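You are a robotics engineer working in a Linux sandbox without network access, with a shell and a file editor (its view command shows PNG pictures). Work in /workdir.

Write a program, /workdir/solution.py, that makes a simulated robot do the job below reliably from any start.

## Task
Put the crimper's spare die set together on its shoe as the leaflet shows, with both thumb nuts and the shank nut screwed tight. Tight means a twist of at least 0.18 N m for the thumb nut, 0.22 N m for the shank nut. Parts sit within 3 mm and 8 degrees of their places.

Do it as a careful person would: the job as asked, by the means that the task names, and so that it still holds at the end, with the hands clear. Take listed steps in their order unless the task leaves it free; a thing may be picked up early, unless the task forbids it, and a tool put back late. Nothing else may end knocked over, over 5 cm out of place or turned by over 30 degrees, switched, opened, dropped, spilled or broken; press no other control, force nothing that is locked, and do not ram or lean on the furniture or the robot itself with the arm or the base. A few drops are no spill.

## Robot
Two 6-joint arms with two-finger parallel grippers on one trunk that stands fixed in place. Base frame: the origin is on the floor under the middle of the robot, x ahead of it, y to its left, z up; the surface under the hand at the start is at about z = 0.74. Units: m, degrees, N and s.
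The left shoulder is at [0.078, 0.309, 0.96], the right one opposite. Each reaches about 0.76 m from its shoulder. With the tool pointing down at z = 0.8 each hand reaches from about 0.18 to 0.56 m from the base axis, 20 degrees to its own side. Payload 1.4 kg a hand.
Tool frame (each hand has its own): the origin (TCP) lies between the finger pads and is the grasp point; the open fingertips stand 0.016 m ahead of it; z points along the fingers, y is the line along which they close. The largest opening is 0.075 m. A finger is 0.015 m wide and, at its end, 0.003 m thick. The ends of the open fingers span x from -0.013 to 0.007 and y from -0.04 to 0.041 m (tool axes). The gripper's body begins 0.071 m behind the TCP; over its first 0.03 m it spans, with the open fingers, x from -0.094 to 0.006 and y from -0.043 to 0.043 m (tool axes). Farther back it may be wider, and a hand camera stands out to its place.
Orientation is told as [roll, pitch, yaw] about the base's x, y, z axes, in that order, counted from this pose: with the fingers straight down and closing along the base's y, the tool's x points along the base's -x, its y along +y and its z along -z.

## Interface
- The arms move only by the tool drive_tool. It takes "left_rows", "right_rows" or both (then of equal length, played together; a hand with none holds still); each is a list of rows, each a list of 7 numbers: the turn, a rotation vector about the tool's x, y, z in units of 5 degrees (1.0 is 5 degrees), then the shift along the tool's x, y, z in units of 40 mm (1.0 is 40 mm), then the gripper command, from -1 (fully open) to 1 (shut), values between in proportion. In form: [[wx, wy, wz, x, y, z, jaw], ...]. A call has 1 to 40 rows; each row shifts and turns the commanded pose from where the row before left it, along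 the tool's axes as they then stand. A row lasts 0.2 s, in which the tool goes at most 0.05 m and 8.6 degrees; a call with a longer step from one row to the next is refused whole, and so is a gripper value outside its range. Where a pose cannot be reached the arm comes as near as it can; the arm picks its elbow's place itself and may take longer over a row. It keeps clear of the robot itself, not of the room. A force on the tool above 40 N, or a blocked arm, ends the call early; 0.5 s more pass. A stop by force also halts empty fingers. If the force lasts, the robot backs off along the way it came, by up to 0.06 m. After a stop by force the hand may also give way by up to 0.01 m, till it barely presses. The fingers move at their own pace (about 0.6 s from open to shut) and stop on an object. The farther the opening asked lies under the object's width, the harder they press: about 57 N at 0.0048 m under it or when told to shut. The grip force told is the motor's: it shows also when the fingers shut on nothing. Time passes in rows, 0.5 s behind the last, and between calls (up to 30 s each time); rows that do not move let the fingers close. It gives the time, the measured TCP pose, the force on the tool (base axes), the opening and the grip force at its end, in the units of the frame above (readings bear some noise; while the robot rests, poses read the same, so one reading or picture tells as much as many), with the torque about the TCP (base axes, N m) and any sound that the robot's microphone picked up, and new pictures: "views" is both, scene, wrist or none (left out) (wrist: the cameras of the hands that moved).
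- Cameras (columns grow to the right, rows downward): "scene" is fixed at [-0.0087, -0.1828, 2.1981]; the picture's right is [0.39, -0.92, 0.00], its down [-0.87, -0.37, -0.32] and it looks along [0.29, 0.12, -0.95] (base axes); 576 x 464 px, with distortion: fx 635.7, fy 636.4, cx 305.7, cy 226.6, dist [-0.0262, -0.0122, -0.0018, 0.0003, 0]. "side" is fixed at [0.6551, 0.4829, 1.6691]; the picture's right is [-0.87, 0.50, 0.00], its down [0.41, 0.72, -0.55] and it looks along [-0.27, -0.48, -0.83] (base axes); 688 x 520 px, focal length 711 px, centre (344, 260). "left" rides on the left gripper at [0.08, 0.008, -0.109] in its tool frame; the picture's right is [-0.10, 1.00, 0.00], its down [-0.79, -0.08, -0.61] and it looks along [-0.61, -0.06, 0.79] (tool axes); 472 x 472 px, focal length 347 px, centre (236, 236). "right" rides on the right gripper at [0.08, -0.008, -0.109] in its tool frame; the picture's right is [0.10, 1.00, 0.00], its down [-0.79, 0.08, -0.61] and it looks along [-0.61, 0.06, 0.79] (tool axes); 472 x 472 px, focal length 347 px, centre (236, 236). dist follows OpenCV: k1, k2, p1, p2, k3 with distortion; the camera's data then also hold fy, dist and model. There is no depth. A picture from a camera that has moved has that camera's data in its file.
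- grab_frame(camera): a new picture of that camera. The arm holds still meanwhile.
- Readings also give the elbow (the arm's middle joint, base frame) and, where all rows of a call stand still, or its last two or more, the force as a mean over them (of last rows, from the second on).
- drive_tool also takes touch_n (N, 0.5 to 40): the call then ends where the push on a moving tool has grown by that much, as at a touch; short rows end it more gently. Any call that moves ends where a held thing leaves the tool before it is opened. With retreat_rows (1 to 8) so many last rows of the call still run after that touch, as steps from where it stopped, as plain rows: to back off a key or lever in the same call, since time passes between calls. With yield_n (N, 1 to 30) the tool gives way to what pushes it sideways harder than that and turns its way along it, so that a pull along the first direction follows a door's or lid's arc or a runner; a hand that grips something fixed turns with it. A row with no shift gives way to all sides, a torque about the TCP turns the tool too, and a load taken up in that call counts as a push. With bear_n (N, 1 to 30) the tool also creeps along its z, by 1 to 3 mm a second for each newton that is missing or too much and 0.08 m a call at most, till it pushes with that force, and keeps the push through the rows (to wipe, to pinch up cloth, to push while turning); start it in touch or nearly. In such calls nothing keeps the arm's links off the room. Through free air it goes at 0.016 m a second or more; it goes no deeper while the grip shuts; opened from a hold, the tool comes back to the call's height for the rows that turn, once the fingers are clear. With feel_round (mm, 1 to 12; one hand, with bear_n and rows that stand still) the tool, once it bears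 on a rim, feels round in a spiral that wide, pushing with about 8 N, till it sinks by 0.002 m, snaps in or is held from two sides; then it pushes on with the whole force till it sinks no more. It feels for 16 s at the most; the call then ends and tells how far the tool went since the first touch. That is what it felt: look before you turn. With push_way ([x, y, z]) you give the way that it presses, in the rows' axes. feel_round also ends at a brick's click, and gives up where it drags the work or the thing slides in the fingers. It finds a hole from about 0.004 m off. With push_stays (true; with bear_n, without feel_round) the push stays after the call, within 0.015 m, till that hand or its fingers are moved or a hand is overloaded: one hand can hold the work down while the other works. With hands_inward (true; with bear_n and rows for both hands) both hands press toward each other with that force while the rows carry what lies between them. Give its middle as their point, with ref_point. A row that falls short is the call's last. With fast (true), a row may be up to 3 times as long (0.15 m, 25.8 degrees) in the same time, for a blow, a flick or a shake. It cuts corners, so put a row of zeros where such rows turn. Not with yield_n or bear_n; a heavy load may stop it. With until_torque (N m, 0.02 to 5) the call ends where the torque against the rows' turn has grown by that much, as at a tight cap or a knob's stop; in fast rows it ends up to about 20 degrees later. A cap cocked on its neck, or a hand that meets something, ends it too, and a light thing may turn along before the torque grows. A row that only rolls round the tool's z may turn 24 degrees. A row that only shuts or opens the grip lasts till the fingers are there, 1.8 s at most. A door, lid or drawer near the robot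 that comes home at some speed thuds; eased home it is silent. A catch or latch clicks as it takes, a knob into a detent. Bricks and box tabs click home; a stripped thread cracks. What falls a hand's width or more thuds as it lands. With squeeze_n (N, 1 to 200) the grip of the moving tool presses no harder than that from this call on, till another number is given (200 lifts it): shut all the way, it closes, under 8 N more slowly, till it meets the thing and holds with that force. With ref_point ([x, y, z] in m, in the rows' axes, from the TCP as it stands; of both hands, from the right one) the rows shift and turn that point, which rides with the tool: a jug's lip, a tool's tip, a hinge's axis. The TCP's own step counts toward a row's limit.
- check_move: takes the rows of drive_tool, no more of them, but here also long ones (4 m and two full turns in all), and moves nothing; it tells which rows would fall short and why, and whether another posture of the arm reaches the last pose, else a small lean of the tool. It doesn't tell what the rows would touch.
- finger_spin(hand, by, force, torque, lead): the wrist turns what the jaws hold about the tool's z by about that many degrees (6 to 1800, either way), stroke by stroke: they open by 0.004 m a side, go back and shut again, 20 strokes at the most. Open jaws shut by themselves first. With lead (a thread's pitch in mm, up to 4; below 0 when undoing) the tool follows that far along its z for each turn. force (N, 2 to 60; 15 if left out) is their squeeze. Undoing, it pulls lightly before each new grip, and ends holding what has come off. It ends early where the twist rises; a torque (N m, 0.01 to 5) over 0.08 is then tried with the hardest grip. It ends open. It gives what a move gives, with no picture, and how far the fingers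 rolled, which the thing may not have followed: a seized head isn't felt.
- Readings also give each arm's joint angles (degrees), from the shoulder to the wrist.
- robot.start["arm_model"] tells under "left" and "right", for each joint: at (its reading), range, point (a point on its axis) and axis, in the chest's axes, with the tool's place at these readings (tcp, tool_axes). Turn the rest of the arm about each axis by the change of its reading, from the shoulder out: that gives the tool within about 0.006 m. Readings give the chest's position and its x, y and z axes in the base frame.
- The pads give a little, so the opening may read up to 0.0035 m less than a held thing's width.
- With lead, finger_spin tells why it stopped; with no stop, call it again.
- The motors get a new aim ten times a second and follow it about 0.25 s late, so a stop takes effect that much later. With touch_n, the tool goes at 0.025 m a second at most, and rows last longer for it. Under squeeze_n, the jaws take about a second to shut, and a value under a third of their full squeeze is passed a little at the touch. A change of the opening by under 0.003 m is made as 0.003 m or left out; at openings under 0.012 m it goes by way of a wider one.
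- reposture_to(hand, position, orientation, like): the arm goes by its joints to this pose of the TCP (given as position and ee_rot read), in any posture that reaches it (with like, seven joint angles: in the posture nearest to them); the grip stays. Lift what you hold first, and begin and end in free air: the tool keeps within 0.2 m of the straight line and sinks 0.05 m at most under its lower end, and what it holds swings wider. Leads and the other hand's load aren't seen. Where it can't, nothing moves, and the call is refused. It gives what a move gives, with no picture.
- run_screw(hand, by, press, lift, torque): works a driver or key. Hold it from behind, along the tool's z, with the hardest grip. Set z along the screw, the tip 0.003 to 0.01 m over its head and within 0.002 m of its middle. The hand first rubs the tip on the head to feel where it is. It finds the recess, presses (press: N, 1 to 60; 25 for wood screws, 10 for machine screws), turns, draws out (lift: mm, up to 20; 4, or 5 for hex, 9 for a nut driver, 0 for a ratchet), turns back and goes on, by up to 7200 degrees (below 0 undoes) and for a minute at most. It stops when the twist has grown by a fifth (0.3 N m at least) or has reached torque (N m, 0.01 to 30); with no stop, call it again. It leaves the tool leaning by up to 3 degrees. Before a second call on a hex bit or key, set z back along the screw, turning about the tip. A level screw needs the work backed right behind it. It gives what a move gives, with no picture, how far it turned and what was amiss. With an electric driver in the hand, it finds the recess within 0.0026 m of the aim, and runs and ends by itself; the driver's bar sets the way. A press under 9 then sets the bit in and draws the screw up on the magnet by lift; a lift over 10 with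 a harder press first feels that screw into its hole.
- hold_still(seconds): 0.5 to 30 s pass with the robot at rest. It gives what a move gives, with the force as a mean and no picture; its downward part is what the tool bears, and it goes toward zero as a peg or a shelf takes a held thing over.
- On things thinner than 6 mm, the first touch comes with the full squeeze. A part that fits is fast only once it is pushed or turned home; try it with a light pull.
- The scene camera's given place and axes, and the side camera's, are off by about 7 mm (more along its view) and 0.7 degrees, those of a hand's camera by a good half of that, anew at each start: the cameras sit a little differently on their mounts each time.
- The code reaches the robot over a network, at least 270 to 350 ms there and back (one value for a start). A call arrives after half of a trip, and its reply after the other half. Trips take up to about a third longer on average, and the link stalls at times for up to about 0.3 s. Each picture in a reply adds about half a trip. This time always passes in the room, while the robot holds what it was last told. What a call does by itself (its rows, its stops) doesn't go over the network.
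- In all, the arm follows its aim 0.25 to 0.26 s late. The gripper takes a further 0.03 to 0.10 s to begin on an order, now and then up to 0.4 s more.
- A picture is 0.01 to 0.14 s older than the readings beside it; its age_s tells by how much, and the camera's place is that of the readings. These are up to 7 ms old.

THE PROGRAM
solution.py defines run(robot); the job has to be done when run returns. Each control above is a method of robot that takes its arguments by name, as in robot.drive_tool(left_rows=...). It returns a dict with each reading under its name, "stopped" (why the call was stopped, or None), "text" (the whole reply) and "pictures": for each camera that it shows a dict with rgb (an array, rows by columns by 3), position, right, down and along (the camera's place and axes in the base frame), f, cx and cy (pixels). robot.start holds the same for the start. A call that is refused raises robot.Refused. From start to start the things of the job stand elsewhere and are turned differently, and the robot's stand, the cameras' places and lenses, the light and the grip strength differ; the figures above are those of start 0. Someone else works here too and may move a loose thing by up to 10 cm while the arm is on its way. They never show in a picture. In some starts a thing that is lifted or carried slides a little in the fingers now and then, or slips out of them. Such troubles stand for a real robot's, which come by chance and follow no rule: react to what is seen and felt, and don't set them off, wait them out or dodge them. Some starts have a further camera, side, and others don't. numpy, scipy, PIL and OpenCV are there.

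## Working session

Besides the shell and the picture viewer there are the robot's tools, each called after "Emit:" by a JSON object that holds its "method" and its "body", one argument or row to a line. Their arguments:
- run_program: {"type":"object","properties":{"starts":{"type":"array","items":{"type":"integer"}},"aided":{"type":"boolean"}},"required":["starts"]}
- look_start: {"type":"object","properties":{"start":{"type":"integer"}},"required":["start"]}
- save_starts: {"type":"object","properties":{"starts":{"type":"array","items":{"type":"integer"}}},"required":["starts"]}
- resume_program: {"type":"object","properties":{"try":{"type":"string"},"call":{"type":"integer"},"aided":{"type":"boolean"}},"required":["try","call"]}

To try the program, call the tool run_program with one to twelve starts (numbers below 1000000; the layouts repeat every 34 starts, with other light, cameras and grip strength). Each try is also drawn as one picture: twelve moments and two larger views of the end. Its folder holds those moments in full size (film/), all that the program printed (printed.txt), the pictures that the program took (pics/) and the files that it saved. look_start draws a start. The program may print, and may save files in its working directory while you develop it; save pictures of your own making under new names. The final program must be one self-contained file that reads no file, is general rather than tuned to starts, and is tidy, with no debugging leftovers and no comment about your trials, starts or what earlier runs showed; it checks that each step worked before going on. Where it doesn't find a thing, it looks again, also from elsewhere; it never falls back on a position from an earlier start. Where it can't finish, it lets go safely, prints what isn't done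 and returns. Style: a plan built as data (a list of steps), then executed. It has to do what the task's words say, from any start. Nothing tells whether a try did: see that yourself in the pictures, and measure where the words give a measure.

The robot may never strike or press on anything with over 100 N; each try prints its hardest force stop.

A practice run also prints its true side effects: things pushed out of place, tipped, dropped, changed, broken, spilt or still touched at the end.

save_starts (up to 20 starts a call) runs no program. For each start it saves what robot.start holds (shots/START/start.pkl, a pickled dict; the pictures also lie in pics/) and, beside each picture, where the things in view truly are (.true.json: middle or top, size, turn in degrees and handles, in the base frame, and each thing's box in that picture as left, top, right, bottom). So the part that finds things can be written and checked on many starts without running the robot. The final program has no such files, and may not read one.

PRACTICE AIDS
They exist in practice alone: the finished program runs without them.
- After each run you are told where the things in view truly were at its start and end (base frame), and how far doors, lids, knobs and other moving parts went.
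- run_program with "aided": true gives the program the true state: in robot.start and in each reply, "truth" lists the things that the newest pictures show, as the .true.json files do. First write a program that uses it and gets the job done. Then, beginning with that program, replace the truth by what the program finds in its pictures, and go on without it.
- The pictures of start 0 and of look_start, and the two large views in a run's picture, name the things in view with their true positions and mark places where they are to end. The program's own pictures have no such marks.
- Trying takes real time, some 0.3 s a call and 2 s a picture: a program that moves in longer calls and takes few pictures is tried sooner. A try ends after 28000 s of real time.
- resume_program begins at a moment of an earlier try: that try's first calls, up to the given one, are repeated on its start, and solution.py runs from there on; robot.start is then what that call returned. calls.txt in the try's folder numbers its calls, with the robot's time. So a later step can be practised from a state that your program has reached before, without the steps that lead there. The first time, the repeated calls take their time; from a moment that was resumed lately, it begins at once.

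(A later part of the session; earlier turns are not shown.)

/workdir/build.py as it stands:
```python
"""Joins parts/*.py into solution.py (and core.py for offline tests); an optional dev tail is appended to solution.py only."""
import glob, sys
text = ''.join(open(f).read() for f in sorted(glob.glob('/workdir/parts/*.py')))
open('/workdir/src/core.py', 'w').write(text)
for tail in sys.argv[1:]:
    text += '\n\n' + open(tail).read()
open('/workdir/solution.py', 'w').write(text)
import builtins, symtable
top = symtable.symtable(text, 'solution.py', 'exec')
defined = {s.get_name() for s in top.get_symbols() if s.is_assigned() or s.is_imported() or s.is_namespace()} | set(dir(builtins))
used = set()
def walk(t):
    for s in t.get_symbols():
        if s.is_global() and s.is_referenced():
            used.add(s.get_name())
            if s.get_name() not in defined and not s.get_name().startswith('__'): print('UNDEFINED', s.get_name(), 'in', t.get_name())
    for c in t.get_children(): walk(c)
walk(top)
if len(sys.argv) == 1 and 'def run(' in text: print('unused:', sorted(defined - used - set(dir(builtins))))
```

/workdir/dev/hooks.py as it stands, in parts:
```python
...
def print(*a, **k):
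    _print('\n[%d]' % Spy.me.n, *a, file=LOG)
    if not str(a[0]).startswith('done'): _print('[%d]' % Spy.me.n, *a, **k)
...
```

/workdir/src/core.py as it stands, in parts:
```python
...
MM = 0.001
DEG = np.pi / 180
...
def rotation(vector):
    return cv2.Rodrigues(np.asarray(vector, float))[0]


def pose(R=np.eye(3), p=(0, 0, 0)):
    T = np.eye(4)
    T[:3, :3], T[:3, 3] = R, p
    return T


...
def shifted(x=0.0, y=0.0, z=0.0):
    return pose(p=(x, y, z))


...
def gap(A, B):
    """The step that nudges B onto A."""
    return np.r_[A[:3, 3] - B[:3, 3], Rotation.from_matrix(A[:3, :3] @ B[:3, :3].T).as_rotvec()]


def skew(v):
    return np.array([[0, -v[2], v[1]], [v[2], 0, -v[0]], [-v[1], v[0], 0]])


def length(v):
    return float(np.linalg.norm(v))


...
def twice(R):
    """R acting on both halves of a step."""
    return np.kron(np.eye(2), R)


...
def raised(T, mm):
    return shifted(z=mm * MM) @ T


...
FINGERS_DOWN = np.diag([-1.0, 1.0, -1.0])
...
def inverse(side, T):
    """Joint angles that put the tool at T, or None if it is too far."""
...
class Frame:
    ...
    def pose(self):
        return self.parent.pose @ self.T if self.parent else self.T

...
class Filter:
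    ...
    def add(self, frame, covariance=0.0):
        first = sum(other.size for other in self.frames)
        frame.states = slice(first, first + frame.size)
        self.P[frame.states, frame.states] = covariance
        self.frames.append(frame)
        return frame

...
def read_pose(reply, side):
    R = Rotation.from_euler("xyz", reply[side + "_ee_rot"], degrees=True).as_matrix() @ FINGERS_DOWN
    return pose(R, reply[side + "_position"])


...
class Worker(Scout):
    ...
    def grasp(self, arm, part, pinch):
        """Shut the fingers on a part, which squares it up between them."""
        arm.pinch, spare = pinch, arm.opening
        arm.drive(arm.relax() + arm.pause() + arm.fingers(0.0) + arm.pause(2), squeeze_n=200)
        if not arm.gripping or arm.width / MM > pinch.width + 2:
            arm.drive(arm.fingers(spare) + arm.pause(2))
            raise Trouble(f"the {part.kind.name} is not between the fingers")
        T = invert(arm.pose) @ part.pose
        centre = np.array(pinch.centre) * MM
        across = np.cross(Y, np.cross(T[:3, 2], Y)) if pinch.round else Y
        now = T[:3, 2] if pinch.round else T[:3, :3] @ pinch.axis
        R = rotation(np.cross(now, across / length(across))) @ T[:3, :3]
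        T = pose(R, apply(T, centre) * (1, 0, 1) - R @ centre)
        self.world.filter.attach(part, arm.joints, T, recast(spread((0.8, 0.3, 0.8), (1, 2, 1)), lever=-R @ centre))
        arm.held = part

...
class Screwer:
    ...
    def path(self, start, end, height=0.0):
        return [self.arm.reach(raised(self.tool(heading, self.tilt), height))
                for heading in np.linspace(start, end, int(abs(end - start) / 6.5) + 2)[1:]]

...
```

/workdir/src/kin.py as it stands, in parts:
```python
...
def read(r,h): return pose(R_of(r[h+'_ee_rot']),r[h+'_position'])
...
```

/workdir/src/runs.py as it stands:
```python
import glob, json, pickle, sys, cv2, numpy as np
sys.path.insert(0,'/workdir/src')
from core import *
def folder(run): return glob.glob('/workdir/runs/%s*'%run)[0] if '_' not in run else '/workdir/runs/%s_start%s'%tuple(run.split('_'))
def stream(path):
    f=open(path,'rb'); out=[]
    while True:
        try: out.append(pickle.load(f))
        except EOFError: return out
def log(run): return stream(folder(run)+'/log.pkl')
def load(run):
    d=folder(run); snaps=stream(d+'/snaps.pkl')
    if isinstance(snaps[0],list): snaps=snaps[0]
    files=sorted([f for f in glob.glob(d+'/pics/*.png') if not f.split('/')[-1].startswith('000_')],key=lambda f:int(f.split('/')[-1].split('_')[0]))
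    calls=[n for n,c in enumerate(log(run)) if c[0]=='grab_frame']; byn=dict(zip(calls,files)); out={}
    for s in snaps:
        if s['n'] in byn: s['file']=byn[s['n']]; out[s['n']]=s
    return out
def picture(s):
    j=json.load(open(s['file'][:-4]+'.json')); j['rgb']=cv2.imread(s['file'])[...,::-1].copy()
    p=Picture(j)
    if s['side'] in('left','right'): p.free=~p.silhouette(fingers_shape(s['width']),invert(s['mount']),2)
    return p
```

```bash
cd /workdir && cat > tmp/c2.py <<'E'
import sys; sys.path.insert(0,'/workdir/src')
from runs import *
np.set_printoptions(linewidth=200,suppress=True,precision=2)
def se3(w,v):
    th=length(w); K=skew(w)
    V=np.eye(3) if th<1e-9 else np.eye(3)+(1-np.cos(th))/th**2*K+(th-np.sin(th))/th**3*K@K
    return pose(rotation(w),V@v)
M={'mine':lambda r:pose(rotation(r[:3]*5*DEG),r[3:6]*.04),
 'turn first':lambda r:pose(rotation(r[:3]*5*DEG))@shifted(*r[3:6]*.04),
 'se3':lambda r:se3(r[:3]*5*DEG,r[3:6]*.04),
 'xyz':lambda r:pose(Rotation.from_euler('xyz',r[:3]*5*DEG).as_matrix(),r[3:6]*.04),
 'XYZ':lambda r:pose(Rotation.from_euler('XYZ',r[:3]*5*DEG).as_matrix(),r[3:6]*.04),
 'r2':lambda r:pose(rotation(np.round(r[:3],2)*5*DEG),np.round(r[3:6],2)*.04),
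 'r3':lambda r:pose(rotation(np.round(r[:3],3)*5*DEG),np.round(r[3:6],3)*.04)}
L=log(sys.argv[1]); side=sys.argv[2]; a,b=int(sys.argv[3]),int(sys.argv[4])
for m in sys.argv[5].split(','):
  f=M[m]; print(m); C=read_pose(L[0][2],side); last=None
  for n,(name,kw,r) in enumerate(L):
    if name=='reposture_to' and kw['hand']==side:
        C=pose(Rotation.from_euler('xyz',kw['orientation'],degrees=True).as_matrix()@FINGERS_DOWN,kw['position'])
    if name=='drive_tool' and side+'_rows' in kw:
        rows=np.array(kw[side+'_rows'])
        for row in rows: C=C@f(row)
        R=read_pose(r,side)
        if r['stopped'] or any('out of reach' in k for k in r): C=R; continue
        if a<=n<=b and len(rows)>20 and 'until_torque' not in kw:
            d=gap(C,R); B=R[:3,:3].T; q=inverse(side,C)
            print(n,len(rows),B@d[:3]/MM,B@d[3:]/DEG, None if q is None else (q-inverse(side,R))/DEG)
E
python tmp/c2.py 020_29 left 810 945 mine | cut -c1-150;  python tmp/c2.py 020_29 left 810 860 'turn first,xyz,r2' | cut -c1-150; python - <<'E'
import sys; sys.path.insert(0,'/workdir/src')
from runs import *
np.set_printoptions(linewidth=200,suppress=True,precision=4)
L=log('020_29')
print(np.array(L[821][1]['left_rows'])); print(np.array(L[822][1]['left_rows'])); print(L[821][2]['text'][-700:])
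E
```

```text
mine
811 25 [-1.49  2.76  9.66] [-1.32 -0.11 -0.54] [ 0.3   1.3  -0.35  0.26  0.44 -0.46]
817 30 [-4.09  0.92 -4.69] [ 0.24 -0.5  -1.01] [ 0.26 -1.01  0.67 -0.07  0.42 -0.68]
822 30 [-3.44  1.27 -4.59] [ 0.38 -0.7  -0.82] [ 0.14 -1.4   1.43 -0.61  0.58 -0.58]
828 30 [-3.6   1.58 -4.48] [ 0.56 -0.6  -0.92] [ 0.22 -1.75  2.13 -1.12  0.43 -0.57]
833 30 [-4.27  2.66 -2.5 ] [ 0.53 -0.59 -1.11] [ 0.37 -2.01  3.03 -1.76  0.43 -0.62]
839 30 [-3.3   2.44  0.12] [ 0.79 -0.71 -0.82] [ 0.28 -2.28  4.16 -2.89  0.48 -0.37]
845 30 [-3.24  4.25  0.17] [ 0.5  -0.59 -1.31] [ 0.36 -2.6   4.79 -2.9   0.44 -0.83]
851 30 [-2.68  4.69  0.91] [ 0.34 -0.6  -1.11] [ 0.3  -2.47  4.74 -2.81  0.49 -0.72]
857 30 [-3.29  2.05  1.06] [ 1.2  -0.79 -1.32] [ 0.31 -2.95  5.64 -4.13  0.45 -0.76]
863 30 [-3.14  2.99  2.76] [ 1.18 -0.7  -0.92] [ 0.37 -3.1   6.32 -4.62  0.38 -0.31]
869 30 [-3.13  3.94  2.41] [ 1.14 -0.49 -1.11] [ 0.46 -3.4   6.81 -4.74  0.18 -0.42]
876 30 [-1.96  4.54  7.46] [ 1.06 -0.6  -1.01] [ 0.4  -3.54  8.26 -5.99  0.31 -0.4 ]
881 30 [-2.31  4.49  6.65] [ 1.46 -0.5  -1.01] [ 0.49 -4.19  9.3  -6.76  0.11 -0.24]
888 30 [-0.47  5.83  7.29] [ 1.19 -0.1  -0.8 ] [ 0.45 -4.21  9.58 -6.65 -0.2  -0.13]
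896 30 [-1.69  6.3   6.42] [ 1.22 -0.19 -1.2 ] [ 0.56 -4.53  9.93 -6.76 -0.13 -0.4 ]
904 30 [0.22 6.24 8.72] [ 1.38 -0.3  -0.91] [ 0.37 -4.95 11.33 -7.88 -0.06 -0.28]
912 30 [-0.42  6.09 11.39] [ 1.53 -0.19 -1.2 ] [ 0.55 -5.18 12.34 -8.81 -0.21 -0.37]
921 31 [ 0.79  7.35 15.26] [ 1.33 -0.09 -1.2 ] [ 0.55 -5.52 13.91 -9.82 -0.25 -0.4 ]
929 31 [ 0.97  7.87 14.64] [ 1.24  0.   -1.09] [ 0.55 -5.51 13.77 -9.58 -0.32 -0.31]
938 31 [ 2.45  9.77 19.5 ] [ 1.16  0.1  -1.  ] [  0.57  -6.58  16.99 -11.63  -0.4   -0.21]
turn first
811 25 [-1.8   3.12  8.71] [-1.32 -0.11 -0.54] [ 0.33  1.15 -0.3   0.35  0.44 -0.43]
817 30 [-5.45  2.12 -5.83] [ 0.24 -0.5  -1.01] [ 0.42 -1.36  1.01 -0.09  0.41 -0.52]
822 30 [-5.38  3.56 -5.98] [ 0.38 -0.7  -0.82] [ 0.4  -2.08  2.33 -0.87  0.58 -0.32]
828 30 [-6.22  4.95 -6.1 ] [ 0.56 -0.6  -0.92] [ 0.58 -2.75  3.53 -1.59  0.42 -0.21]
833 30 [-7.48  6.82 -4.59] [ 0.53 -0.59 -1.11] [ 0.81 -3.24  4.73 -2.31  0.42 -0.18]
839 30 [-7.75  7.43 -2.07] [ 0.79 -0.71 -0.82] [ 0.88 -3.7   6.14 -3.55  0.47  0.24]
845 30 [-8.71 10.16 -2.18] [ 0.5  -0.59 -1.31] [ 1.1  -4.23  7.08 -3.7   0.42 -0.08]
851 30 [-9.01 11.49 -1.58] [ 0.34 -0.6  -1.11] [ 1.16 -4.34  7.42 -3.77  0.47  0.15]
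857 30 [-10.54   9.99  -1.46] [ 1.2  -0.79 -1.32] [ 1.31 -5.09  8.76 -5.29  0.42  0.25]
xyz
811 25 [-1.3   3.49 10.06] [-2.47  0.06 -0.34] [ 0.26  2.9  -3.25  2.74  0.57 -0.5 ]
817 30 [-3.91  0.98 -4.  ] [-3.06 -0.1  -0.45] [  0.1    4.72 -10.02   8.26   0.87  -0.87]
822 30 [-3.28  0.87 -3.71] [-5.07 -0.03  0.1 ] [ -0.11   9.95 -20.03  15.08   1.3   -0.9 ]
828 30 [-3.43  0.82 -3.39] [-7.03  0.35  0.38] None
833 30 [-4.12  1.47 -1.18] [-9.2   0.69  0.55] None
839 30 [-3.15  0.91  1.68] [-11.12   0.82   1.21] None
845 30 [-3.12  2.32  2.01] [-13.57   1.3    1.11] None
851 30 [-2.56  2.37  3.04] [-15.93   1.59   1.68] None
857 30 [-3.19 -0.69  3.45] [-17.25   1.73   1.85] None
r2
811 25 [-0.69  3.2   9.74] [-1.33 -0.04 -0.64] [ 0.25  1.1   0.08  0.07  0.37 -0.6 ]
817 30 [-1.06  0.41 -6.44] [ 0.07 -0.62 -1.27] [-0.17 -1.    0.37  0.43  0.59 -1.4 ]
822 30 [ 1.69 -0.57 -7.82] [ 0.02 -0.99 -1.32] [-0.65 -0.97  0.09  0.74  0.96 -1.94]
828 30 [ 2.77 -0.93 -8.97] [-0.03 -0.99 -1.7 ] [-0.8  -0.98 -0.11  1.02  0.98 -2.48]
833 30 [ 4.67 -1.09 -7.97] [-0.26 -1.12 -1.89] [-1.05 -0.75 -0.24  1.18  1.16 -2.95]
839 30 [ 7.68 -1.94 -7.18] [-0.16 -1.41 -1.8 ] [-1.48 -0.83  0.19  0.74  1.42 -3.27]
845 30 [ 9.77 -0.66 -8.59] [-0.63 -1.47 -2.29] [-1.74 -0.95  0.19  1.37  1.59 -4.11]
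851 30 [12.43 -0.53 -9.24] [-0.93 -1.57 -2.1 ] [-2.1  -0.7  -0.33  1.99  1.76 -4.34]
857 30 [ 13.32  -3.36 -10.93] [-0.27 -1.81 -2.38] [-2.34 -0.89 -0.32  1.51  1.82 -4.73]
[[ 0.137   0.0522  0.0908  0.0273 -0.068  -0.2585  0.024 ]
 [ 0.      0.      0.      0.      0.      0.      0.024 ]
 [ 0.      0.      0.      0.      0.      0.      1.    ]
 [ 0.      0.      0.      0.      0.      0.      1.    ]
 [ 0.      0.      0.      0.      0.      0.      1.    ]
 [ 0.3259  0.0413  1.3369  0.0144 -0.0001 -0.0251  1.    ]
 [ 0.2353  0.0043  1.3335  0.0753 -0.0206 -0.013   1.    ]
 [ 0.2238  0.0063  1.2609  0.0027  0.0054 -0.0005  1.    ]
 [ 0.2239  0.0063  1.261   0.0026  0.0054 -0.0005  1.    ]
 [ 0.224   0.0063  1.261   0.0026  0.0054 -0.0005  1.    ]
 [ 0.2241  0.0063  1.2611  0.0026  0.0054 -0.0005  1.    ]
 [ 0.2242  0.0062  1.2611  0.0026  0.0055 -0.0005  1.    ]
 [ 0.2243  0.0062  1.2611  0.0026  0.0055 -0.0005  1.    ]
 [ 0.2244  0.0061  1.2611  0.0026  0.0055 -0.0005  1.    ]
 [ 0.2244  0.0061  1.2611  0.0026  0.0055 -0.0005  1.    ]
 [ 0.2245  0.006   1.261   0.0027  0.0055 -0.0004  1.    ]
 [ 0.2245  0.0059  1.261   0.0027  0.0055 -0.0004  1.    ]
 [ 0.2333  0.1599  1.2579  0.0835  0.0053 -0.0159  1.    ]
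 [ 0.2241  0.0058  1.2608  0.0028  0.0057 -0.0004  1.    ]
 [ 0.2241  0.0057  1.2606  0.0029  0.0057 -0.0004  1.    ]
 [ 0.224   0.0056  1.2605  0.0029  0.0056 -0.0003  1.    ]
 [ 0.224   0.0056  1.2603  0.0029  0.0056 -0.0003  1.    ]
 [ 0.2239  0.0055  1.2601  0.0029  0.0055 -0.0003  1.    ]
 [ 0.2238  0.0054  1.2599  0.0029  0.0055 -0.0003  1.    ]
 [ 0.2237  0.0054  1.2597  0.0029  0.0054 -0.0004  1.    ]
 [ 0.2236  0.0054  1.2595  0.0029  0.0054 -0.0004  1.    ]
 [ 0.2235  0.0054  1.2593  0.0028  0.0053 -0.0004  1.    ]
 [ 0.2234  0.0054  1.2591  0.0028  0.0053 -0.0004  1.    ]
 [ 0.2233  0.0055  1.259   0.0028  0.0053 -0.0005  1.    ]
 [ 0.2232  0.0055  1.2589  0.0027  0.0054 -0.0005  1.    ]
 [ 0.      0.      0.      0.      0.      0.      1.    ]]
[[-0.1283  0.0314 -0.169   0.0606  0.0938 -0.0079  1.    ]
 [ 0.      0.      0.      0.      0.      0.      1.    ]
 [ 0.      0.      0.      0.      0.      0.      0.024 ]
 [ 0.      0.      0.      0.      0.      0.      0.024 ]
 [-0.1692  0.0993  0.027  -0.0608  0.0255 -0.5384  0.024 ]
 [-0.3718 -0.0403 -1.3203 -0.0292  0.0643 -0.0712  0.024 ]
 [-0.2228 -0.009  -1.2595 -0.0051 -0.0052  0.0011  0.024 ]
 [-0.2347 -0.01   -1.332   0.0678  0.0215 -0.0113  0.024 ]
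 [-0.2228 -0.009  -1.2594 -0.0051 -0.0053  0.0011  0.024 ]
 [-0.2228 -0.0089 -1.2593 -0.0051 -0.0053  0.0011  0.024 ]
 [-0.2227 -0.0089 -1.2592 -0.0051 -0.0053  0.0011  0.024 ]
 [-0.2227 -0.0088 -1.2591 -0.0051 -0.0054  0.0011  0.024 ]
 [-0.2227 -0.0088 -1.259  -0.0051 -0.0054  0.0012  0.024 ]
 [-0.2227 -0.0088 -1.2588 -0.0051 -0.0054  0.0012  0.024 ]
 [-0.2227 -0.0087 -1.2587 -0.005  -0.0054  0.0012  0.024 ]
 [-0.2228 -0.0087 -1.2585 -0.005  -0.0055  0.0012  0.024 ]
 [-0.2228 -0.0087 -1.2583 -0.0049 -0.0054  0.0012  0.024 ]
 [-0.2228 -0.0087 -1.2581 -0.0049 -0.0054  0.0012  0.024 ]
 [-0.2228 -0.0087 -1.2579 -0.0048 -0.0054  0.0012  0.024 ]
 [-0.2493  0.1437 -1.2526  0.0757  0.0044 -0.0141  0.024 ]
 [-0.2225 -0.0087 -1.2575 -0.0047 -0.0055  0.0012  0.024 ]
 [-0.2225 -0.0087 -1.2572 -0.0047 -0.0055  0.0012  0.024 ]
 [-0.2226 -0.0087 -1.257  -0.0046 -0.0054  0.0012  0.024 ]
 [-0.2226 -0.0087 -1.2567 -0.0046 -0.0053  0.0012  0.024 ]
 [-0.2226 -0.0088 -1.2565 -0.0046 -0.0052  0.0011  0.024 ]
 [-0.2226 -0.0088 -1.2562 -0.0046 -0.0051  0.0011  0.024 ]
 [-0.2225 -0.0089 -1.256  -0.0047 -0.0051  0.0011  0.024 ]
 [-0.2225 -0.0089 -1.2558 -0.0047 -0.005   0.0011  0.024 ]
 [-0.2224 -0.009  -1.2557 -0.0048 -0.005   0.001   0.024 ]
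 [-0.2224 -0.009  -1.2555 -0.0048 -0.005   0.001   0.024 ]]
ce: [0.1, -0.5, 0.7]
left_wrist_torque: [0.04, -0.01, 0.06]
left_width: 0.0245
left_grip_force: 26.9
left_joint angles: [40.4, 60.0, 0.0, 54.1, 67.0, 79.9, -81.3]
left_elbow: [0.249, 0.1388, 1.0923]
right_position: [0.1068, -0.5406, 0.9992]
right_ee_rot: [-0.7, -4.8, -76.1]
right_contact_force: [-0.6, -0.2, 0.5]
right_wrist_torque: [0.02, 0.03, -0.01]
right_width: 0.0745
right_grip_force: 0.0
right_joint angles: [-78.2, -0.6, 0.0, 100.2, 75.6, 90.5, -2.1]
right_elbow: [0.0641, -0.3168, 1.2239]
left joints allow a turn about the tool's z of: [30.0, -50.0]
chest position: [0.0002, -0.0, 0.9602]
chest axes: [[1.0, 0.0, 0.0], [0.0, 1.0, 0.0], [0.0, 0.0, 1.0]]
stops so far: 1, the hardest at 40 N
```

```bash
cd /workdir && python build.py >/dev/null; python - <<'E'
import sys; sys.path.insert(0,'/workdir/src')
from runs import *
L=log('020_29')
loop=[L[n][1] for n in (821,822,823,825,826)]
C=np.eye(4)
for kw in loop:
    for r in np.array(kw['left_rows']): C=C@pose(rotation(r[:3]*5*DEG),r[3:6]*.04)
print(gap(C,np.eye(4)))
pickle.dump((loop,read_pose(L[820][2],'left')),open('tmp/loop.pkl','wb'))
E
cat > solution.py <<'E'
import sys, pickle; sys.path.insert(0,'/workdir/src')
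from core import *
np.set_printoptions(linewidth=200,suppress=True,precision=2)
def run(robot):
    loop,T0=pickle.load(open('/workdir/tmp/loop.pkl','rb')); T0=raised(T0,130); S={}
    robot.drive_tool(right_rows=[[0,0,0,0,-1,0,-1]]*6,views='none')
    def home():
        robot.reposture_to(hand='left',position=T0[:3,3].tolist(),orientation=Rotation.from_matrix(T0[:3,:3]@FINGERS_DOWN).as_euler('xyz',degrees=True).tolist()); S['C']=T0
    def go(rows,**kw):
        r=robot.drive_tool(left_rows=[list(map(float,x)) for x in rows],views='none',**kw)
        for x in np.array(rows,float): S['C']=S['C']@pose(rotation(x[:3]*5*DEG),x[3:6]*.04)
        if r['stopped']: print('stopped',r['stopped'])
        return r
    def probe(tag):
        # mean of the readings on coming from two opposite sides
        d=[]
        for s in (1,-1):
            v=np.array([.8,.8,.8,.3,.3,.4,0])*s
            r=go([v-[0,0,0,0,0,0,1],-v-[0,0,0,0,0,0,1],[0,0,0,0,0,0,-1]]); R=read_pose(r,'left'); d.append(twice(R[:3,:3].T)@gap(S['C'],R))
        print(tag,np.mean(d,0)/np.repeat([MM,DEG],3))
    home(); probe('home'); probe('again')
    for _ in range(3): go([[0,0,0,0,0,-.00125,-1]]*40)
    probe('tiny z 6mm')
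    home(); probe('home')
    for _ in range(3): go([[0,0,1.2,0,0,-.00125,-1]]*20+[[0,0,-1.2,0,0,-.00125,-1]]*20)
    probe('roll+tiny z 6mm')
    home(); probe('home')
    for _ in range(3): go([[.2,0,1.2,0,0,-.00125,-1]]*20+[[-.2,0,-1.2,0,0,-.00125,-1]]*20)
    probe('tilted roll+tiny z 6mm')
    home(); probe('home')
    for _ in range(12): go([[0,0,0,0,0,.1,-1],[0,0,0,0,0,0,-1]]) if _%4<3 else go([[0,0,0,0,0,-.3,-1],[0,0,0,0,0,0,-1]])
    probe('many calls')
    for tag,jaw,opts in (('plain',False,False),('jaws',True,False),('all',True,True)):
        home(); probe('home')
        for k in range(6):
            for kw in loop:
                rows=np.array(kw['left_rows'])
                if not jaw: rows[:,6]=-1
                go(rows,**({a:b for a,b in kw.items() if a in('squeeze_n','until_torque')} if opts else {}))
            if k%3==2: probe(tag)
    return
E
```

```text
[-0.00014474 -0.00124482 -0.0021351   0.00622821 -0.00223674  0.00065222]
```

Emit:
{"method": "run_program", "body": {
  "starts": [29],
  "aided": true
}}

```text
start 29: the program crashed; ended at 2 s after 2 calls; force stops 0; side effects: none; picture: runs/021_start29/film.png
truly, at the start (base frame, m): die block middle [0.342, -0.045, 0.751], turned -156.0 degrees; die clamp middle [0.429, -0.217, 0.753], turned -79.0 degrees; guide pillar middle [0.395, 0.278, 0.794], turned -97.0 degrees; die spring middle [0.475, 0.401, 0.762], turned -138.0 degrees; die clamp middle [0.262, -0.365, 0.745], turned -132.0 degrees; guide pillar middle [0.384, 0.189, 0.794], turned -97.0 degrees; die spring middle [0.487, 0.229, 0.762], turned 52.0 degrees; strip stop pin middle [0.625, 0.287, 0.753], turned -139.0 degrees; punch plate middle [0.276, -0.028, 0.75], turned -92.0 degrees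; curling punch middle [0.338, 0.103, 0.763], turned 145.0 degrees; thumb nut middle [0.351, 0.057, 0.747], turned -9.0 degrees; thumb nut middle [0.535, 0.017, 0.747], turned -5.0 degrees; shank nut middle [0.272, -0.158, 0.757], turned 87.0 degrees; pin holder middle [0.35, 0.238, 0.754], turned -97.0 degrees; die parts board middle [0.372, -0.245, 0.744], turned -90.0 degrees; plate rest middle [0.517, -0.245, 0.747], turned -90.0 degrees
truly, at the end (base frame, m): die block middle [0.342, -0.045, 0.751], turned -156.0 degrees; die clamp middle [0.429, -0.217, 0.753], turned -79.0 degrees; guide pillar middle [0.395, 0.278, 0.794], turned -97.0 degrees; die spring middle [0.475, 0.401, 0.762], turned -138.0 degrees; die clamp middle [0.262, -0.365, 0.745], turned -132.0 degrees; guide pillar middle [0.384, 0.189, 0.794], turned -97.0 degrees; die spring middle [0.487, 0.229, 0.762], turned 52.0 degrees; strip stop pin middle [0.625, 0.287, 0.753], turned -139.0 degrees; punch plate middle [0.276, -0.028, 0.75], turned -92.0 degrees; curling punch middle [0.338, 0.103, 0.763], turned 145.0 degrees; thumb nut middle [0.351, 0.057, 0.747], turned -9.0 degrees; thumb nut middle [0.535, 0.017, 0.747], turned -5.0 degrees; shank nut middle [0.272, -0.158, 0.757], turned 87.0 degrees; pin holder middle [0.35, 0.238, 0.754], turned -97.0 degrees; die parts board middle [0.372, -0.245, 0.744], turned -90.0 degrees; plate rest middle [0.517, -0.245, 0.747], turned -90.0 degrees
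Traceback (most recent call last):
  File "solution.py", line 21, in run
    home(); probe('home'); probe('again')
    ~~~~^^
  File "solution.py", line 8, in home
    robot.reposture_to(hand='left',position=T0[:3,3].tolist(),orientation=Rotation.from_matrix(T0[:3,:3]@FINGERS_DOWN).as_euler('xyz',degrees=True).tolist()); S['C']=T0
    ~~~~~~~~~~~~~~~~~~^^^^^^^^^^^^^^^^^^^^^^^^^^^^^^^^^^^^^^^^^^^^^^^^^^^^^^^^^^^^^^^^^^^^^^^^^^^^^^^^^^^^^^^^^^^^^^^^^^^^^^^^^^^^^^^^^^^^^^^^^^^^^^^^^^^^^^^
Refused: it found no way there; nothing moved
```

```bash
cd /workdir && sed -i 's/T0=raised(T0,130)/T0=shifted(-.05,.1,.09)@T0/' solution.py && python - <<'E'
import sys; sys.path.insert(0,'/workdir/src')
from runs import *
loop,T0=pickle.load(open('/workdir/tmp/loop.pkl','rb')); print(inverse('left',shifted(-.05,.1,.09)@T0)/DEG, (shifted(-.05,.1,.09)@T0)[:3,3])
E
sed -i 's/T0=shifted(-.05,.1,.09)@T0/T0=shifted(-.05,.05,.11)@T0/' solution.py; python - <<'E'
import sys; sys.path.insert(0,'/workdir/src')
from runs import *
loop,T0=pickle.load(open('/workdir/tmp/loop.pkl','rb')); print(inverse('left',shifted(-.05,.05,.11)@T0)/DEG, (shifted(-.05,.05,.11)@T0)[:3,3])
E
```

```text
[-30.45844541  29.69664915  86.17592603  62.50029023   9.69053035
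 -68.1968688 ] [0.3881 0.0926 0.8912]
[-36.25099087  35.84522656  71.91026467  71.61313958   9.80479079
 -74.07319783] [0.3881 0.0426 0.9112]
```

Emit:
{"method": "run_program", "body": {
  "starts": [29],
  "aided": true
}}

```text
start 29: the program ran to its end; ended at 491 s after 155 calls; force stops 0; side effects: none; picture: runs/022_start29/film.png
truly, at the start (base frame, m): die block middle [0.342, -0.045, 0.751], turned -156.0 degrees; die clamp middle [0.429, -0.217, 0.753], turned -79.0 degrees; guide pillar middle [0.395, 0.278, 0.794], turned -97.0 degrees; die spring middle [0.475, 0.401, 0.762], turned -138.0 degrees; die clamp middle [0.262, -0.365, 0.745], turned -132.0 degrees; guide pillar middle [0.384, 0.189, 0.794], turned -97.0 degrees; die spring middle [0.487, 0.229, 0.762], turned 52.0 degrees; strip stop pin middle [0.625, 0.287, 0.753], turned -139.0 degrees; punch plate middle [0.276, -0.028, 0.75], turned -92.0 degrees; curling punch middle [0.338, 0.103, 0.763], turned 145.0 degrees; thumb nut middle [0.351, 0.057, 0.747], turned -9.0 degrees; thumb nut middle [0.535, 0.017, 0.747], turned -5.0 degrees; shank nut middle [0.272, -0.158, 0.757], turned 87.0 degrees; pin holder middle [0.35, 0.238, 0.754], turned -97.0 degrees; die parts board middle [0.372, -0.245, 0.744], turned -90.0 degrees; plate rest middle [0.517, -0.245, 0.747], turned -90.0 degrees
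truly, at the end (base frame, m): die block middle [0.342, -0.045, 0.751], turned -156.0 degrees; die clamp middle [0.429, -0.217, 0.753], turned -79.0 degrees; guide pillar middle [0.395, 0.278, 0.794], turned -97.0 degrees; die spring middle [0.475, 0.401, 0.762], turned -138.0 degrees; die clamp middle [0.262, -0.365, 0.745], turned -132.0 degrees; guide pillar middle [0.384, 0.189, 0.794], turned -97.0 degrees; die spring middle [0.487, 0.229, 0.762], turned 52.0 degrees; strip stop pin middle [0.625, 0.287, 0.753], turned -139.0 degrees; punch plate middle [0.276, -0.028, 0.75], turned -92.0 degrees; curling punch middle [0.338, 0.103, 0.763], turned 145.0 degrees; thumb nut middle [0.351, 0.057, 0.747], turned -9.0 degrees; thumb nut middle [0.535, 0.017, 0.747], turned -5.0 degrees; shank nut middle [0.272, -0.158, 0.757], turned 87.0 degrees; die parts board middle [0.372, -0.245, 0.744], turned -90.0 degrees; pin holder middle [0.35, 0.238, 0.754], turned -97.0 degrees; leaflet middle [0.683, 0.017, 0.873], turned -89.0 degrees
home [ 0.04  0.28 -0.89  0.11 -0.05  0.05]
again [ 0.45  0.24 -1.53  0.16 -0.    0.05]
tiny z 6mm [-0.36  0.75  5.26  0.19 -0.1  -0.05]
home [-0.27  0.5  -0.58  0.14 -0.05 -0.05]
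roll+tiny z 6mm [ 0.29 -0.06  4.83 -0.02 -0.05 -0.1 ]
home [ 0.53  0.32  0.35 -0.07 -0.04 -0.15]
tilted roll+tiny z 6mm [-0.17 -0.54  4.23  0.16 -0.1   0.05]
home [-0.24  0.54 -0.03 -0.   -0.05 -0.  ]
many calls [-0.47  0.13 -0.31  0.08 -0.1  -0.1 ]
home [-0.4  -0.25 -1.79  0.28 -0.15 -0.1 ]
plain [-0.38  1.84 -0.11  0.26 -0.23 -0.23]
plain [-0.07  2.16  1.43  0.75 -0.41 -0.31]
home [ 0.3   0.15  0.04 -0.   -0.1  -0.  ]
jaws [ 0.17  1.43  0.87  0.14  0.02 -0.32]
jaws [-0.39  2.58  1.28  0.63 -0.36 -0.4 ]
home [-0.22 -0.51  0.4  -0.19 -0.    0.05]
all [-0.17  1.36  0.67  0.27 -0.28 -0.18]
all [-0.17  1.97  0.27  0.74 -0.26 -0.36]
```

```bash
cd /workdir && python - <<'E'
s=open('solution.py').read()
i=s.index("    home(); probe('home'); probe('again')")
s=s[:i]+'''    J=[0,0,0,0,0,0,-1]
    def test(tag,a,b,n):
        home()
        for _ in range(n): go([np.add(J,[*a,0]),np.add(J,[*b,0])]*20)
        probe(tag)
    for mm in (.1,.15,.22,.3,.45,.6):
        v=[0,0,0,0,mm/40,0]; n=max(1,round(12/40/mm)); test('y %.2f total %.1f'%(mm,mm*40*n),v,v,n)
    test('y .05 with big x, total 8',[0,0,0,.1,.00125,0],[0,0,0,-.1,.00125,0],4)
    test('y .15 with big x, total 12',[0,0,0,.1,.00375,0],[0,0,0,-.1,.00375,0],2)
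    test('y .15 with big roll, total 12',[0,0,.4,0,.00375,0],[0,0,-.4,0,.00375,0],2)
    test('y 2.05 -2, total 4',[0,0,0,0,2.05/40,0],[0,0,0,0,-2/40,0],4)
    for d in (.02,.04,.07,.12,.2):
        v=[0,0,d/5,0,0,0]; n=max(1,round(3/40/d)); test('wz %.2f total %.1f'%(d,d*40*n),v,v,n)
    test('wz .02 with big wx, total 3.2',[.2,0,.004,0,0,0],[-.2,0,.004,0,0,0],4)
    test('wz .02 with big shift, total 3.2',[0,0,.004,.1,0,0],[0,0,.004,-.1,0,0],4)
'''
open('solution.py','w').write(s)
E
```

```text
(no output)
```

Emit:
{"method": "run_program", "body": {
  "starts": [29],
  "aided": true
}}

```text
start 29: the program ran to its end; ended at 403 s after 90 calls; force stops 0; side effects: none; picture: runs/023_start29/film.png
truly, at the start (base frame, m): die block middle [0.342, -0.045, 0.751], turned -156.0 degrees; die clamp middle [0.429, -0.217, 0.753], turned -79.0 degrees; guide pillar middle [0.395, 0.278, 0.794], turned -97.0 degrees; die spring middle [0.475, 0.401, 0.762], turned -138.0 degrees; die clamp middle [0.262, -0.365, 0.745], turned -132.0 degrees; guide pillar middle [0.384, 0.189, 0.794], turned -97.0 degrees; die spring middle [0.487, 0.229, 0.762], turned 52.0 degrees; strip stop pin middle [0.625, 0.287, 0.753], turned -139.0 degrees; punch plate middle [0.276, -0.028, 0.75], turned -92.0 degrees; curling punch middle [0.338, 0.103, 0.763], turned 145.0 degrees; thumb nut middle [0.351, 0.057, 0.747], turned -9.0 degrees; thumb nut middle [0.535, 0.017, 0.747], turned -5.0 degrees; shank nut middle [0.272, -0.158, 0.757], turned 87.0 degrees; pin holder middle [0.35, 0.238, 0.754], turned -97.0 degrees; die parts board middle [0.372, -0.245, 0.744], turned -90.0 degrees; plate rest middle [0.517, -0.245, 0.747], turned -90.0 degrees
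truly, at the end (base frame, m): die block middle [0.342, -0.045, 0.751], turned -156.0 degrees; die clamp middle [0.429, -0.217, 0.753], turned -79.0 degrees; guide pillar middle [0.395, 0.278, 0.794], turned -97.0 degrees; die spring middle [0.475, 0.401, 0.762], turned -138.0 degrees; die clamp middle [0.262, -0.365, 0.745], turned -132.0 degrees; guide pillar middle [0.384, 0.189, 0.794], turned -97.0 degrees; die spring middle [0.487, 0.229, 0.762], turned 52.0 degrees; strip stop pin middle [0.625, 0.287, 0.753], turned -139.0 degrees; punch plate middle [0.276, -0.028, 0.75], turned -92.0 degrees; curling punch middle [0.338, 0.103, 0.763], turned 145.0 degrees; thumb nut middle [0.351, 0.057, 0.747], turned -9.0 degrees; thumb nut middle [0.535, 0.017, 0.747], turned -5.0 degrees; shank nut middle [0.272, -0.158, 0.757], turned 87.0 degrees; pin holder middle [0.35, 0.238, 0.754], turned -97.0 degrees; die parts board middle [0.372, -0.245, 0.744], turned -90.0 degrees; leaflet middle [0.683, 0.017, 0.873], turned -89.0 degrees
y 0.10 total 12.0 [-0.33 -0.46 -1.95  0.39 -0.1  -0.05]
y 0.15 total 12.0 [-0.35  4.24 -0.84  0.16 -0.1   0.05]
y 0.22 total 8.8 [-0.21  0.76 -1.86  0.16 -0.15  0.04]
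y 0.30 total 12.0 [-0.26  0.33 -0.82  0.09 -0.05 -0.05]
y 0.45 total 18.0 [ 0.29  2.17  0.15 -0.03  0.05  0.1 ]
y 0.60 total 24.0 [-0.23  0.36 -0.44 -0.07 -0.09 -0.15]
y .05 with big x, total 8 [-0.77 -7.99 -1.75  0.34 -0.2  -0.06]
y .15 with big x, total 12 [-1.38  4.14 -2.19  0.26 -0.15  0.04]
y .15 with big roll, total 12 [-0.56  3.7  -1.16  0.24  0.   -0.05]
y 2.05 -2, total 4 [-0.01  3.64 -1.59  0.33 -0.05 -0.1 ]
wz 0.02 total 3.2 [-0.29  0.4  -1.78  0.1  -0.12 -0.06]
wz 0.04 total 3.2 [-0.14  0.63 -0.53  0.08 -0.22  0.08]
wz 0.07 total 2.8 [-0.32  0.21 -0.98  0.15 -0.04  0.13]
wz 0.12 total 4.8 [-0.43  0.17 -1.57  0.19 -0.04 -0.04]
wz 0.20 total 8.0 [-0.34  0.37  0.16  0.03 -0.02  0.05]
wz .02 with big wx, total 3.2 [-0.35  0.08 -0.77 -0.03  0.    0.04]
wz .02 with big shift, total 3.2 [-0.07  0.52 -1.81  0.12 -0.17  0.03]
```

```bash
cd /workdir && python - <<'E'
s=open('tmp/c2.py').read()
s=s.replace(" 'r3':"," 'q':lambda r:pose(rotation(r[:3]*5*DEG),np.round(r[3:6]*.04,4)),\n 'q2':lambda r:pose(rotation(np.round(r[:3]*5,2)*DEG),np.round(r[3:6]*.04,4)),\n 'q4':lambda r:pose(rotation(np.round(r[:3]*5*DEG,4)),np.round(r[3:6]*.04,4)),\n 'r3':")
open('tmp/c2.py','w').write(s)
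E
python tmp/c2.py 020_29 left 810 945 q,q2,q4 | cut -c1-150 | awk 'NF==1 || NR%3==0'; python tmp/c2.py 020_29 left 180 615 q,q2,q4 | cut -c1-150 | awk 'NF==1 || NR%8==0'
```

```text
q
817 30 [-4.17  0.11 -5.41] [ 0.24 -0.5  -1.01] [ 0.23 -0.76  0.03  0.32  0.42 -0.72]
833 30 [-4.75  0.59 -5.65] [ 0.53 -0.59 -1.11] [ 0.3  -1.37  1.11 -0.47  0.44 -0.69]
851 30 [-4.19  1.32 -5.49] [ 0.34 -0.6  -1.11] [ 0.24 -1.4   1.22 -0.35  0.49 -0.78]
869 30 [-5.14  0.01 -6.64] [ 1.14 -0.49 -1.11] [ 0.38 -2.1   2.27 -1.49  0.19 -0.51]
888 30 [-3.62  1.1  -4.94] [ 1.19 -0.1  -0.8 ] [ 0.4  -2.57  3.63 -2.34 -0.2  -0.18]
912 30 [-4.43  0.42 -3.44] [ 1.53 -0.19 -1.2 ] [ 0.51 -3.06  4.89 -3.47 -0.21 -0.41]
938 31 [-2.73  2.79  1.72] [ 1.16  0.1  -1.  ] [ 0.56 -3.85  7.67 -5.04 -0.39 -0.23]
q2
817 30 [-4.17  0.12 -5.39] [ 0.16 -0.39 -0.97] [ 0.26 -0.59 -0.28  0.56  0.33 -0.66]
833 30 [-4.73  0.53 -5.62] [ 0.23 -0.43 -0.94] [ 0.32 -0.78  0.02  0.38  0.35 -0.56]
851 30 [-4.14  1.18 -5.45] [-0.18 -0.52 -0.9 ] [ 0.21 -0.43 -0.6   1.04  0.55 -0.7 ]
869 30 [-5.05 -0.21 -6.58] [ 0.37 -0.51 -0.86] [ 0.29 -0.67 -0.42  0.54  0.4  -0.48]
888 30 [-3.49  0.78 -4.86] [ 0.12 -0.3  -0.58] [ 0.22 -0.57 -0.16  0.49  0.26 -0.32]
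912 30 [-4.26 -0.03 -3.34] [ 0.23 -0.45 -0.97] [ 0.28 -0.49 -0.01  0.11  0.38 -0.62]
938 31 [-2.5   2.2   1.84] [-0.41 -0.19 -0.65] [ 0.28 -0.38  1.03 -0.35  0.29 -0.43]
q4
817 30 [-4.16  0.12 -5.41] [ 0.29 -0.51 -1.01] [ 0.23 -0.84  0.17  0.2   0.41 -0.7 ]
833 30 [-4.73  0.6  -5.66] [ 0.68 -0.63 -1.09] [ 0.29 -1.61  1.57 -0.84  0.43 -0.64]
851 30 [-4.16  1.34 -5.52] [ 0.6  -0.77 -1.11] [ 0.21 -1.88  2.12 -1.06  0.58 -0.77]
869 30 [-5.08  0.04 -6.67] [ 1.51 -0.76 -1.14] [ 0.32 -2.8   3.6  -2.53  0.35 -0.52]
888 30 [-3.54  1.14 -4.99] [ 1.57 -0.44 -0.88] [ 0.31 -3.37  5.13 -3.48  0.03 -0.26]
912 30 [-4.32  0.46 -3.5 ] [ 1.96 -0.6  -1.28] [ 0.4  -4.01  6.67 -4.81  0.09 -0.5 ]
938 31 [-2.59  2.84  1.63] [ 1.64 -0.38 -1.1 ] [ 0.42 -4.98  9.79 -6.6  -0.05 -0.35]
q
216 30 [  0.73  -4.87 -10.51] [ 1.37 -0.76 -0.85] [-0.36 -1.35 -0.1  -0.09  0.25 -1.2 ]
273 30 [ 1.77 -4.52 -9.77] [ 1.43 -0.85 -0.25] [-0.5  -1.47  0.26 -0.41  0.31 -0.74]
338 30 [ 0.87 -5.13 -9.79] [ 1.47 -0.61  0.25] [-0.34 -1.1  -0.4  -0.1   0.09 -0.1 ]
406 30 [  1.97  -4.63 -10.38] [ 1.16 -0.33  0.87] [-0.41 -0.82 -1.01  0.62 -0.07  0.46]
477 30 [  2.19  -4.39 -10.12] [ 1.24 -0.44  1.67] [-0.48 -0.84 -0.94  0.46  0.01  1.19]
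545 30 [ 2.22 -4.51 -9.09] [ 1.23 -0.36  2.27] [-0.48 -0.58 -1.14  0.44 -0.06  1.79]
613 29 [  2.89  -4.42 -10.15] [ 1.22 -0.28  2.88] [-0.55 -0.56 -1.42  0.73 -0.13  2.33]
q2
216 30 [  1.1   -4.78 -10.45] [ 1.36 -0.7  -0.74] [-0.38 -1.35 -0.08 -0.08  0.19 -1.11]
273 30 [ 2.12 -4.41 -9.71] [ 1.41 -0.77 -0.63] [-0.51 -1.55  0.43 -0.46  0.25 -1.13]
338 30 [ 1.2  -5.04 -9.75] [ 1.53 -0.57 -0.5 ] [-0.34 -1.34  0.04 -0.34  0.05 -0.85]
406 30 [  2.31  -4.56 -10.35] [ 1.32 -0.4  -0.41] [-0.42 -1.29 -0.18  0.08 -0.04 -0.83]
477 30 [  2.52  -4.27 -10.1 ] [ 1.45 -0.52 -0.32] [-0.47 -1.49  0.22 -0.26  0.05 -0.79]
545 30 [ 2.57 -4.33 -9.06] [ 1.42 -0.5  -0.44] [-0.47 -1.39  0.27 -0.39  0.05 -0.92]
613 29 [  3.26  -4.18 -10.12] [ 1.46 -0.48 -0.48] [-0.55 -1.57  0.34 -0.31  0.03 -1.03]
q4
216 30 [  0.83  -4.87 -10.54] [ 1.39 -0.69 -0.72] [-0.35 -1.34 -0.13 -0.08  0.17 -1.05]
273 30 [ 1.86 -4.56 -9.8 ] [ 1.46 -0.74  0.14] [-0.49 -1.38  0.11 -0.35  0.19 -0.34]
338 30 [ 0.95 -5.18 -9.85] [ 1.51 -0.5   0.83] [-0.33 -0.98 -0.6  -0.01 -0.04  0.5 ]
406 30 [  1.99  -4.72 -10.44] [ 1.14 -0.13  1.72] [-0.38 -0.54 -1.49  0.91 -0.26  1.34]
477 30 [  2.15  -4.57 -10.18] [ 1.12 -0.18  2.77] [-0.43 -0.36 -1.76  1.   -0.21  2.33]
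545 30 [ 2.11 -4.77 -9.14] [ 1.12 -0.01  3.58] [-0.4  -0.02 -2.1   1.05 -0.37  3.17]
613 29 [  2.71  -4.79 -10.19] [1.09 0.17 4.47] [-0.45  0.15 -2.61  1.49 -0.53  4.02]
```

```bash
cd /workdir && python - <<'E'
import sys; sys.path.insert(0,'/workdir/src')
from runs import *
np.set_printoptions(linewidth=200,suppress=True,precision=4)
for run,side,ns in (('020_29','right',list(range(72,78))+list(range(93,98))),('020_0','left',list(range(108,114))+list(range(129,133)))):
    L=log(run)
    for n in ns:
        name,kw,r=L[n]
        if name=='drive_tool': print(run,n,r['t'],r[side+'_position'],r[side+'_ee_rot'],r[side+'_width'],r[side+'_grip_force'],r[side+'_contact_force'],r.get('sound'),r['stopped'])
E
grep -c . runs/01[0-8]*/dev.txt; grep -H "left the tool" runs/0*/dev.txt | cut -c1-150
```

```text
020_29 72 193.2 [0.4312, -0.2135, 0.7776] [-1.6, -20.0, 105.5] 0.0459 0.0 [-0.2, -0.3, 1.5] None None
020_29 74 195.5 [0.4311, -0.213, 0.7703] [-1.6, -20.0, 105.5] 0.0459 0.0 [0.6, 0.0, 0.5] None None
020_29 75 197.5 [0.4314, -0.2133, 0.7705] [-1.6, -19.9, 105.5] 0.0272 54.0 [-0.9, -0.1, -0.6] None None
020_29 76 199.5 [0.4321, -0.2137, 0.8098] [-1.8, -19.9, 105.5] 0.0 41.1 [-0.1, 0.6, -0.9] None stopped in row 5 (right hand): the held thing left the tool; the commanded pose is now the measured one
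020_29 77 200.7 [0.4322, -0.214, 0.8094] [-1.8, -19.9, 105.5] 0.0 41.4 [0.7, 0.2, 0.0] None None
020_29 93 235.4 [0.4288, -0.2147, 0.7661] [-1.4, -19.7, 108.2] 0.0456 0.1 [1.0, -0.1, 0.3] None None
020_29 94 236.7 [0.428, -0.2143, 0.7671] [-1.3, -20.1, 108.1] 0.0456 0.0 [0.1, 0.7, -1.6] None None
020_29 95 237.9 [0.4291, -0.214, 0.7695] [-1.7, -20.0, 108.3] 0.0456 0.0 [0.4, 0.2, -0.3] None None
020_29 96 239.9 [0.4287, -0.2147, 0.7692] [-1.5, -20.0, 108.1] 0.0272 54.0 [0.5, -0.2, -0.4] None None
020_29 97 241.7 [0.4289, -0.2148, 0.8068] [-1.4, -20.0, 108.1] 0.0272 54.2 [-0.5, -0.1, -1.5] None None
020_0 109 298.4 [0.2942, -0.1415, 0.7659] [-3.6, -18.4, -71.7] 0.0459 0.0 [-0.5, 0.8, 0.1] None None
020_0 110 299.7 [0.2944, -0.1418, 0.7587] [-3.7, -18.2, -71.7] 0.0459 0.1 [-0.6, 1.5, -0.1] None None
020_0 111 301.9 [0.2954, -0.1397, 0.7558] [-3.7, -18.2, -71.7] 0.0274 57.1 [-0.3, -1.8, 1.2] None None
020_0 112 303.9 [0.2946, -0.136, 0.7909] [-3.8, -17.3, -71.5] 0.0 43.7 [-0.5, 0.2, -0.2] None stopped in row 5 (left hand): the held thing left the tool; the commanded pose is now the measured one
020_0 113 305.1 [0.2939, -0.1362, 0.7903] [-3.8, -17.2, -71.6] 0.0 44.2 [0.3, 0.5, -0.1] None None
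020_0 129 333.2 [0.2979, -0.1367, 0.7628] [-3.0, -18.6, -72.3] 0.0459 0.0 [-0.2, 0.6, -0.4] None None
020_0 130 334.5 [0.2981, -0.137, 0.7595] [-3.0, -18.5, -72.3] 0.0459 0.1 [0.2, -0.1, 0.3] None None
020_0 131 336.5 [0.2971, -0.1371, 0.7595] [-3.2, -18.6, -72.3] 0.027 57.4 [0.4, -0.8, 0.8] None None
020_0 132 338.3 [0.2958, -0.1348, 0.7955] [-3.2, -17.8, -72.3] 0.027 57.0 [1.0, 0.1, -1.5] None None
runs/018_start0/dev.txt:72
runs/018_start2/dev.txt:423
runs/018_start2/dev.txt:   !! call 150 drive_tool stopped in row 24 (left hand): the held thing left the tool; the commanded pose is now the {}
runs/018_start2/dev.txt:[150] clamp on the left stud: the left arm stopped: stopped in row 24 (left hand): the held thing left the tool; the commanded
runs/020_start0/dev.txt:   !! call 58 drive_tool stopped in row 5 (right hand): the held thing left the tool; the commanded pose is now the {}
runs/020_start0/dev.txt:[58] die block in its pocket: the right arm stopped: stopped in row 5 (right hand): the held thing left the tool; the commande
runs/020_start0/dev.txt:   !! call 112 drive_tool stopped in row 5 (left hand): the held thing left the tool; the commanded pose is now the  {}
runs/020_start0/dev.txt:[112] clamp on the left stud: the left arm stopped: stopped in row 5 (left hand): the held thing left the tool; the commanded 
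runs/020_start0/dev.txt:   !! call 294 drive_tool stopped in row 27 (right hand): the held thing left the tool; the commanded pose is now th {}
runs/020_start0/dev.txt:   !! call 522 drive_tool stopped in row 22 (right hand): the held thing left the tool; the commanded pose is now th {}
runs/020_start29/dev.txt:   !! call 76 drive_tool stopped in row 5 (right hand): the held thing left the tool; the commanded pose is now the {}
runs/020_start29/dev.txt:[76] clamp on the left stud: the right arm stopped: stopped in row 5 (right hand): the held thing left the tool; the commande
runs/020_start29/dev.txt:   !! call 721 drive_tool stopped in row 16 (left hand): the held thing left the tool; the commanded pose is now the {'stops 
runs/020_start29/dev.txt:   !! call 807 drive_tool stopped in row 2 (left hand): the held thing left the tool; the commanded pose is now the  {'stops 
runs/020_start29/dev.txt:[807] thumb nut tight on the right stud: the left arm stopped: stopped in row 2 (left hand): the held thing left the tool; th
runs/020_start29/dev.txt:   !! call 1320 drive_tool stopped in row 19 (left hand): the held thing left the tool; the commanded pose is now the {'stops
```

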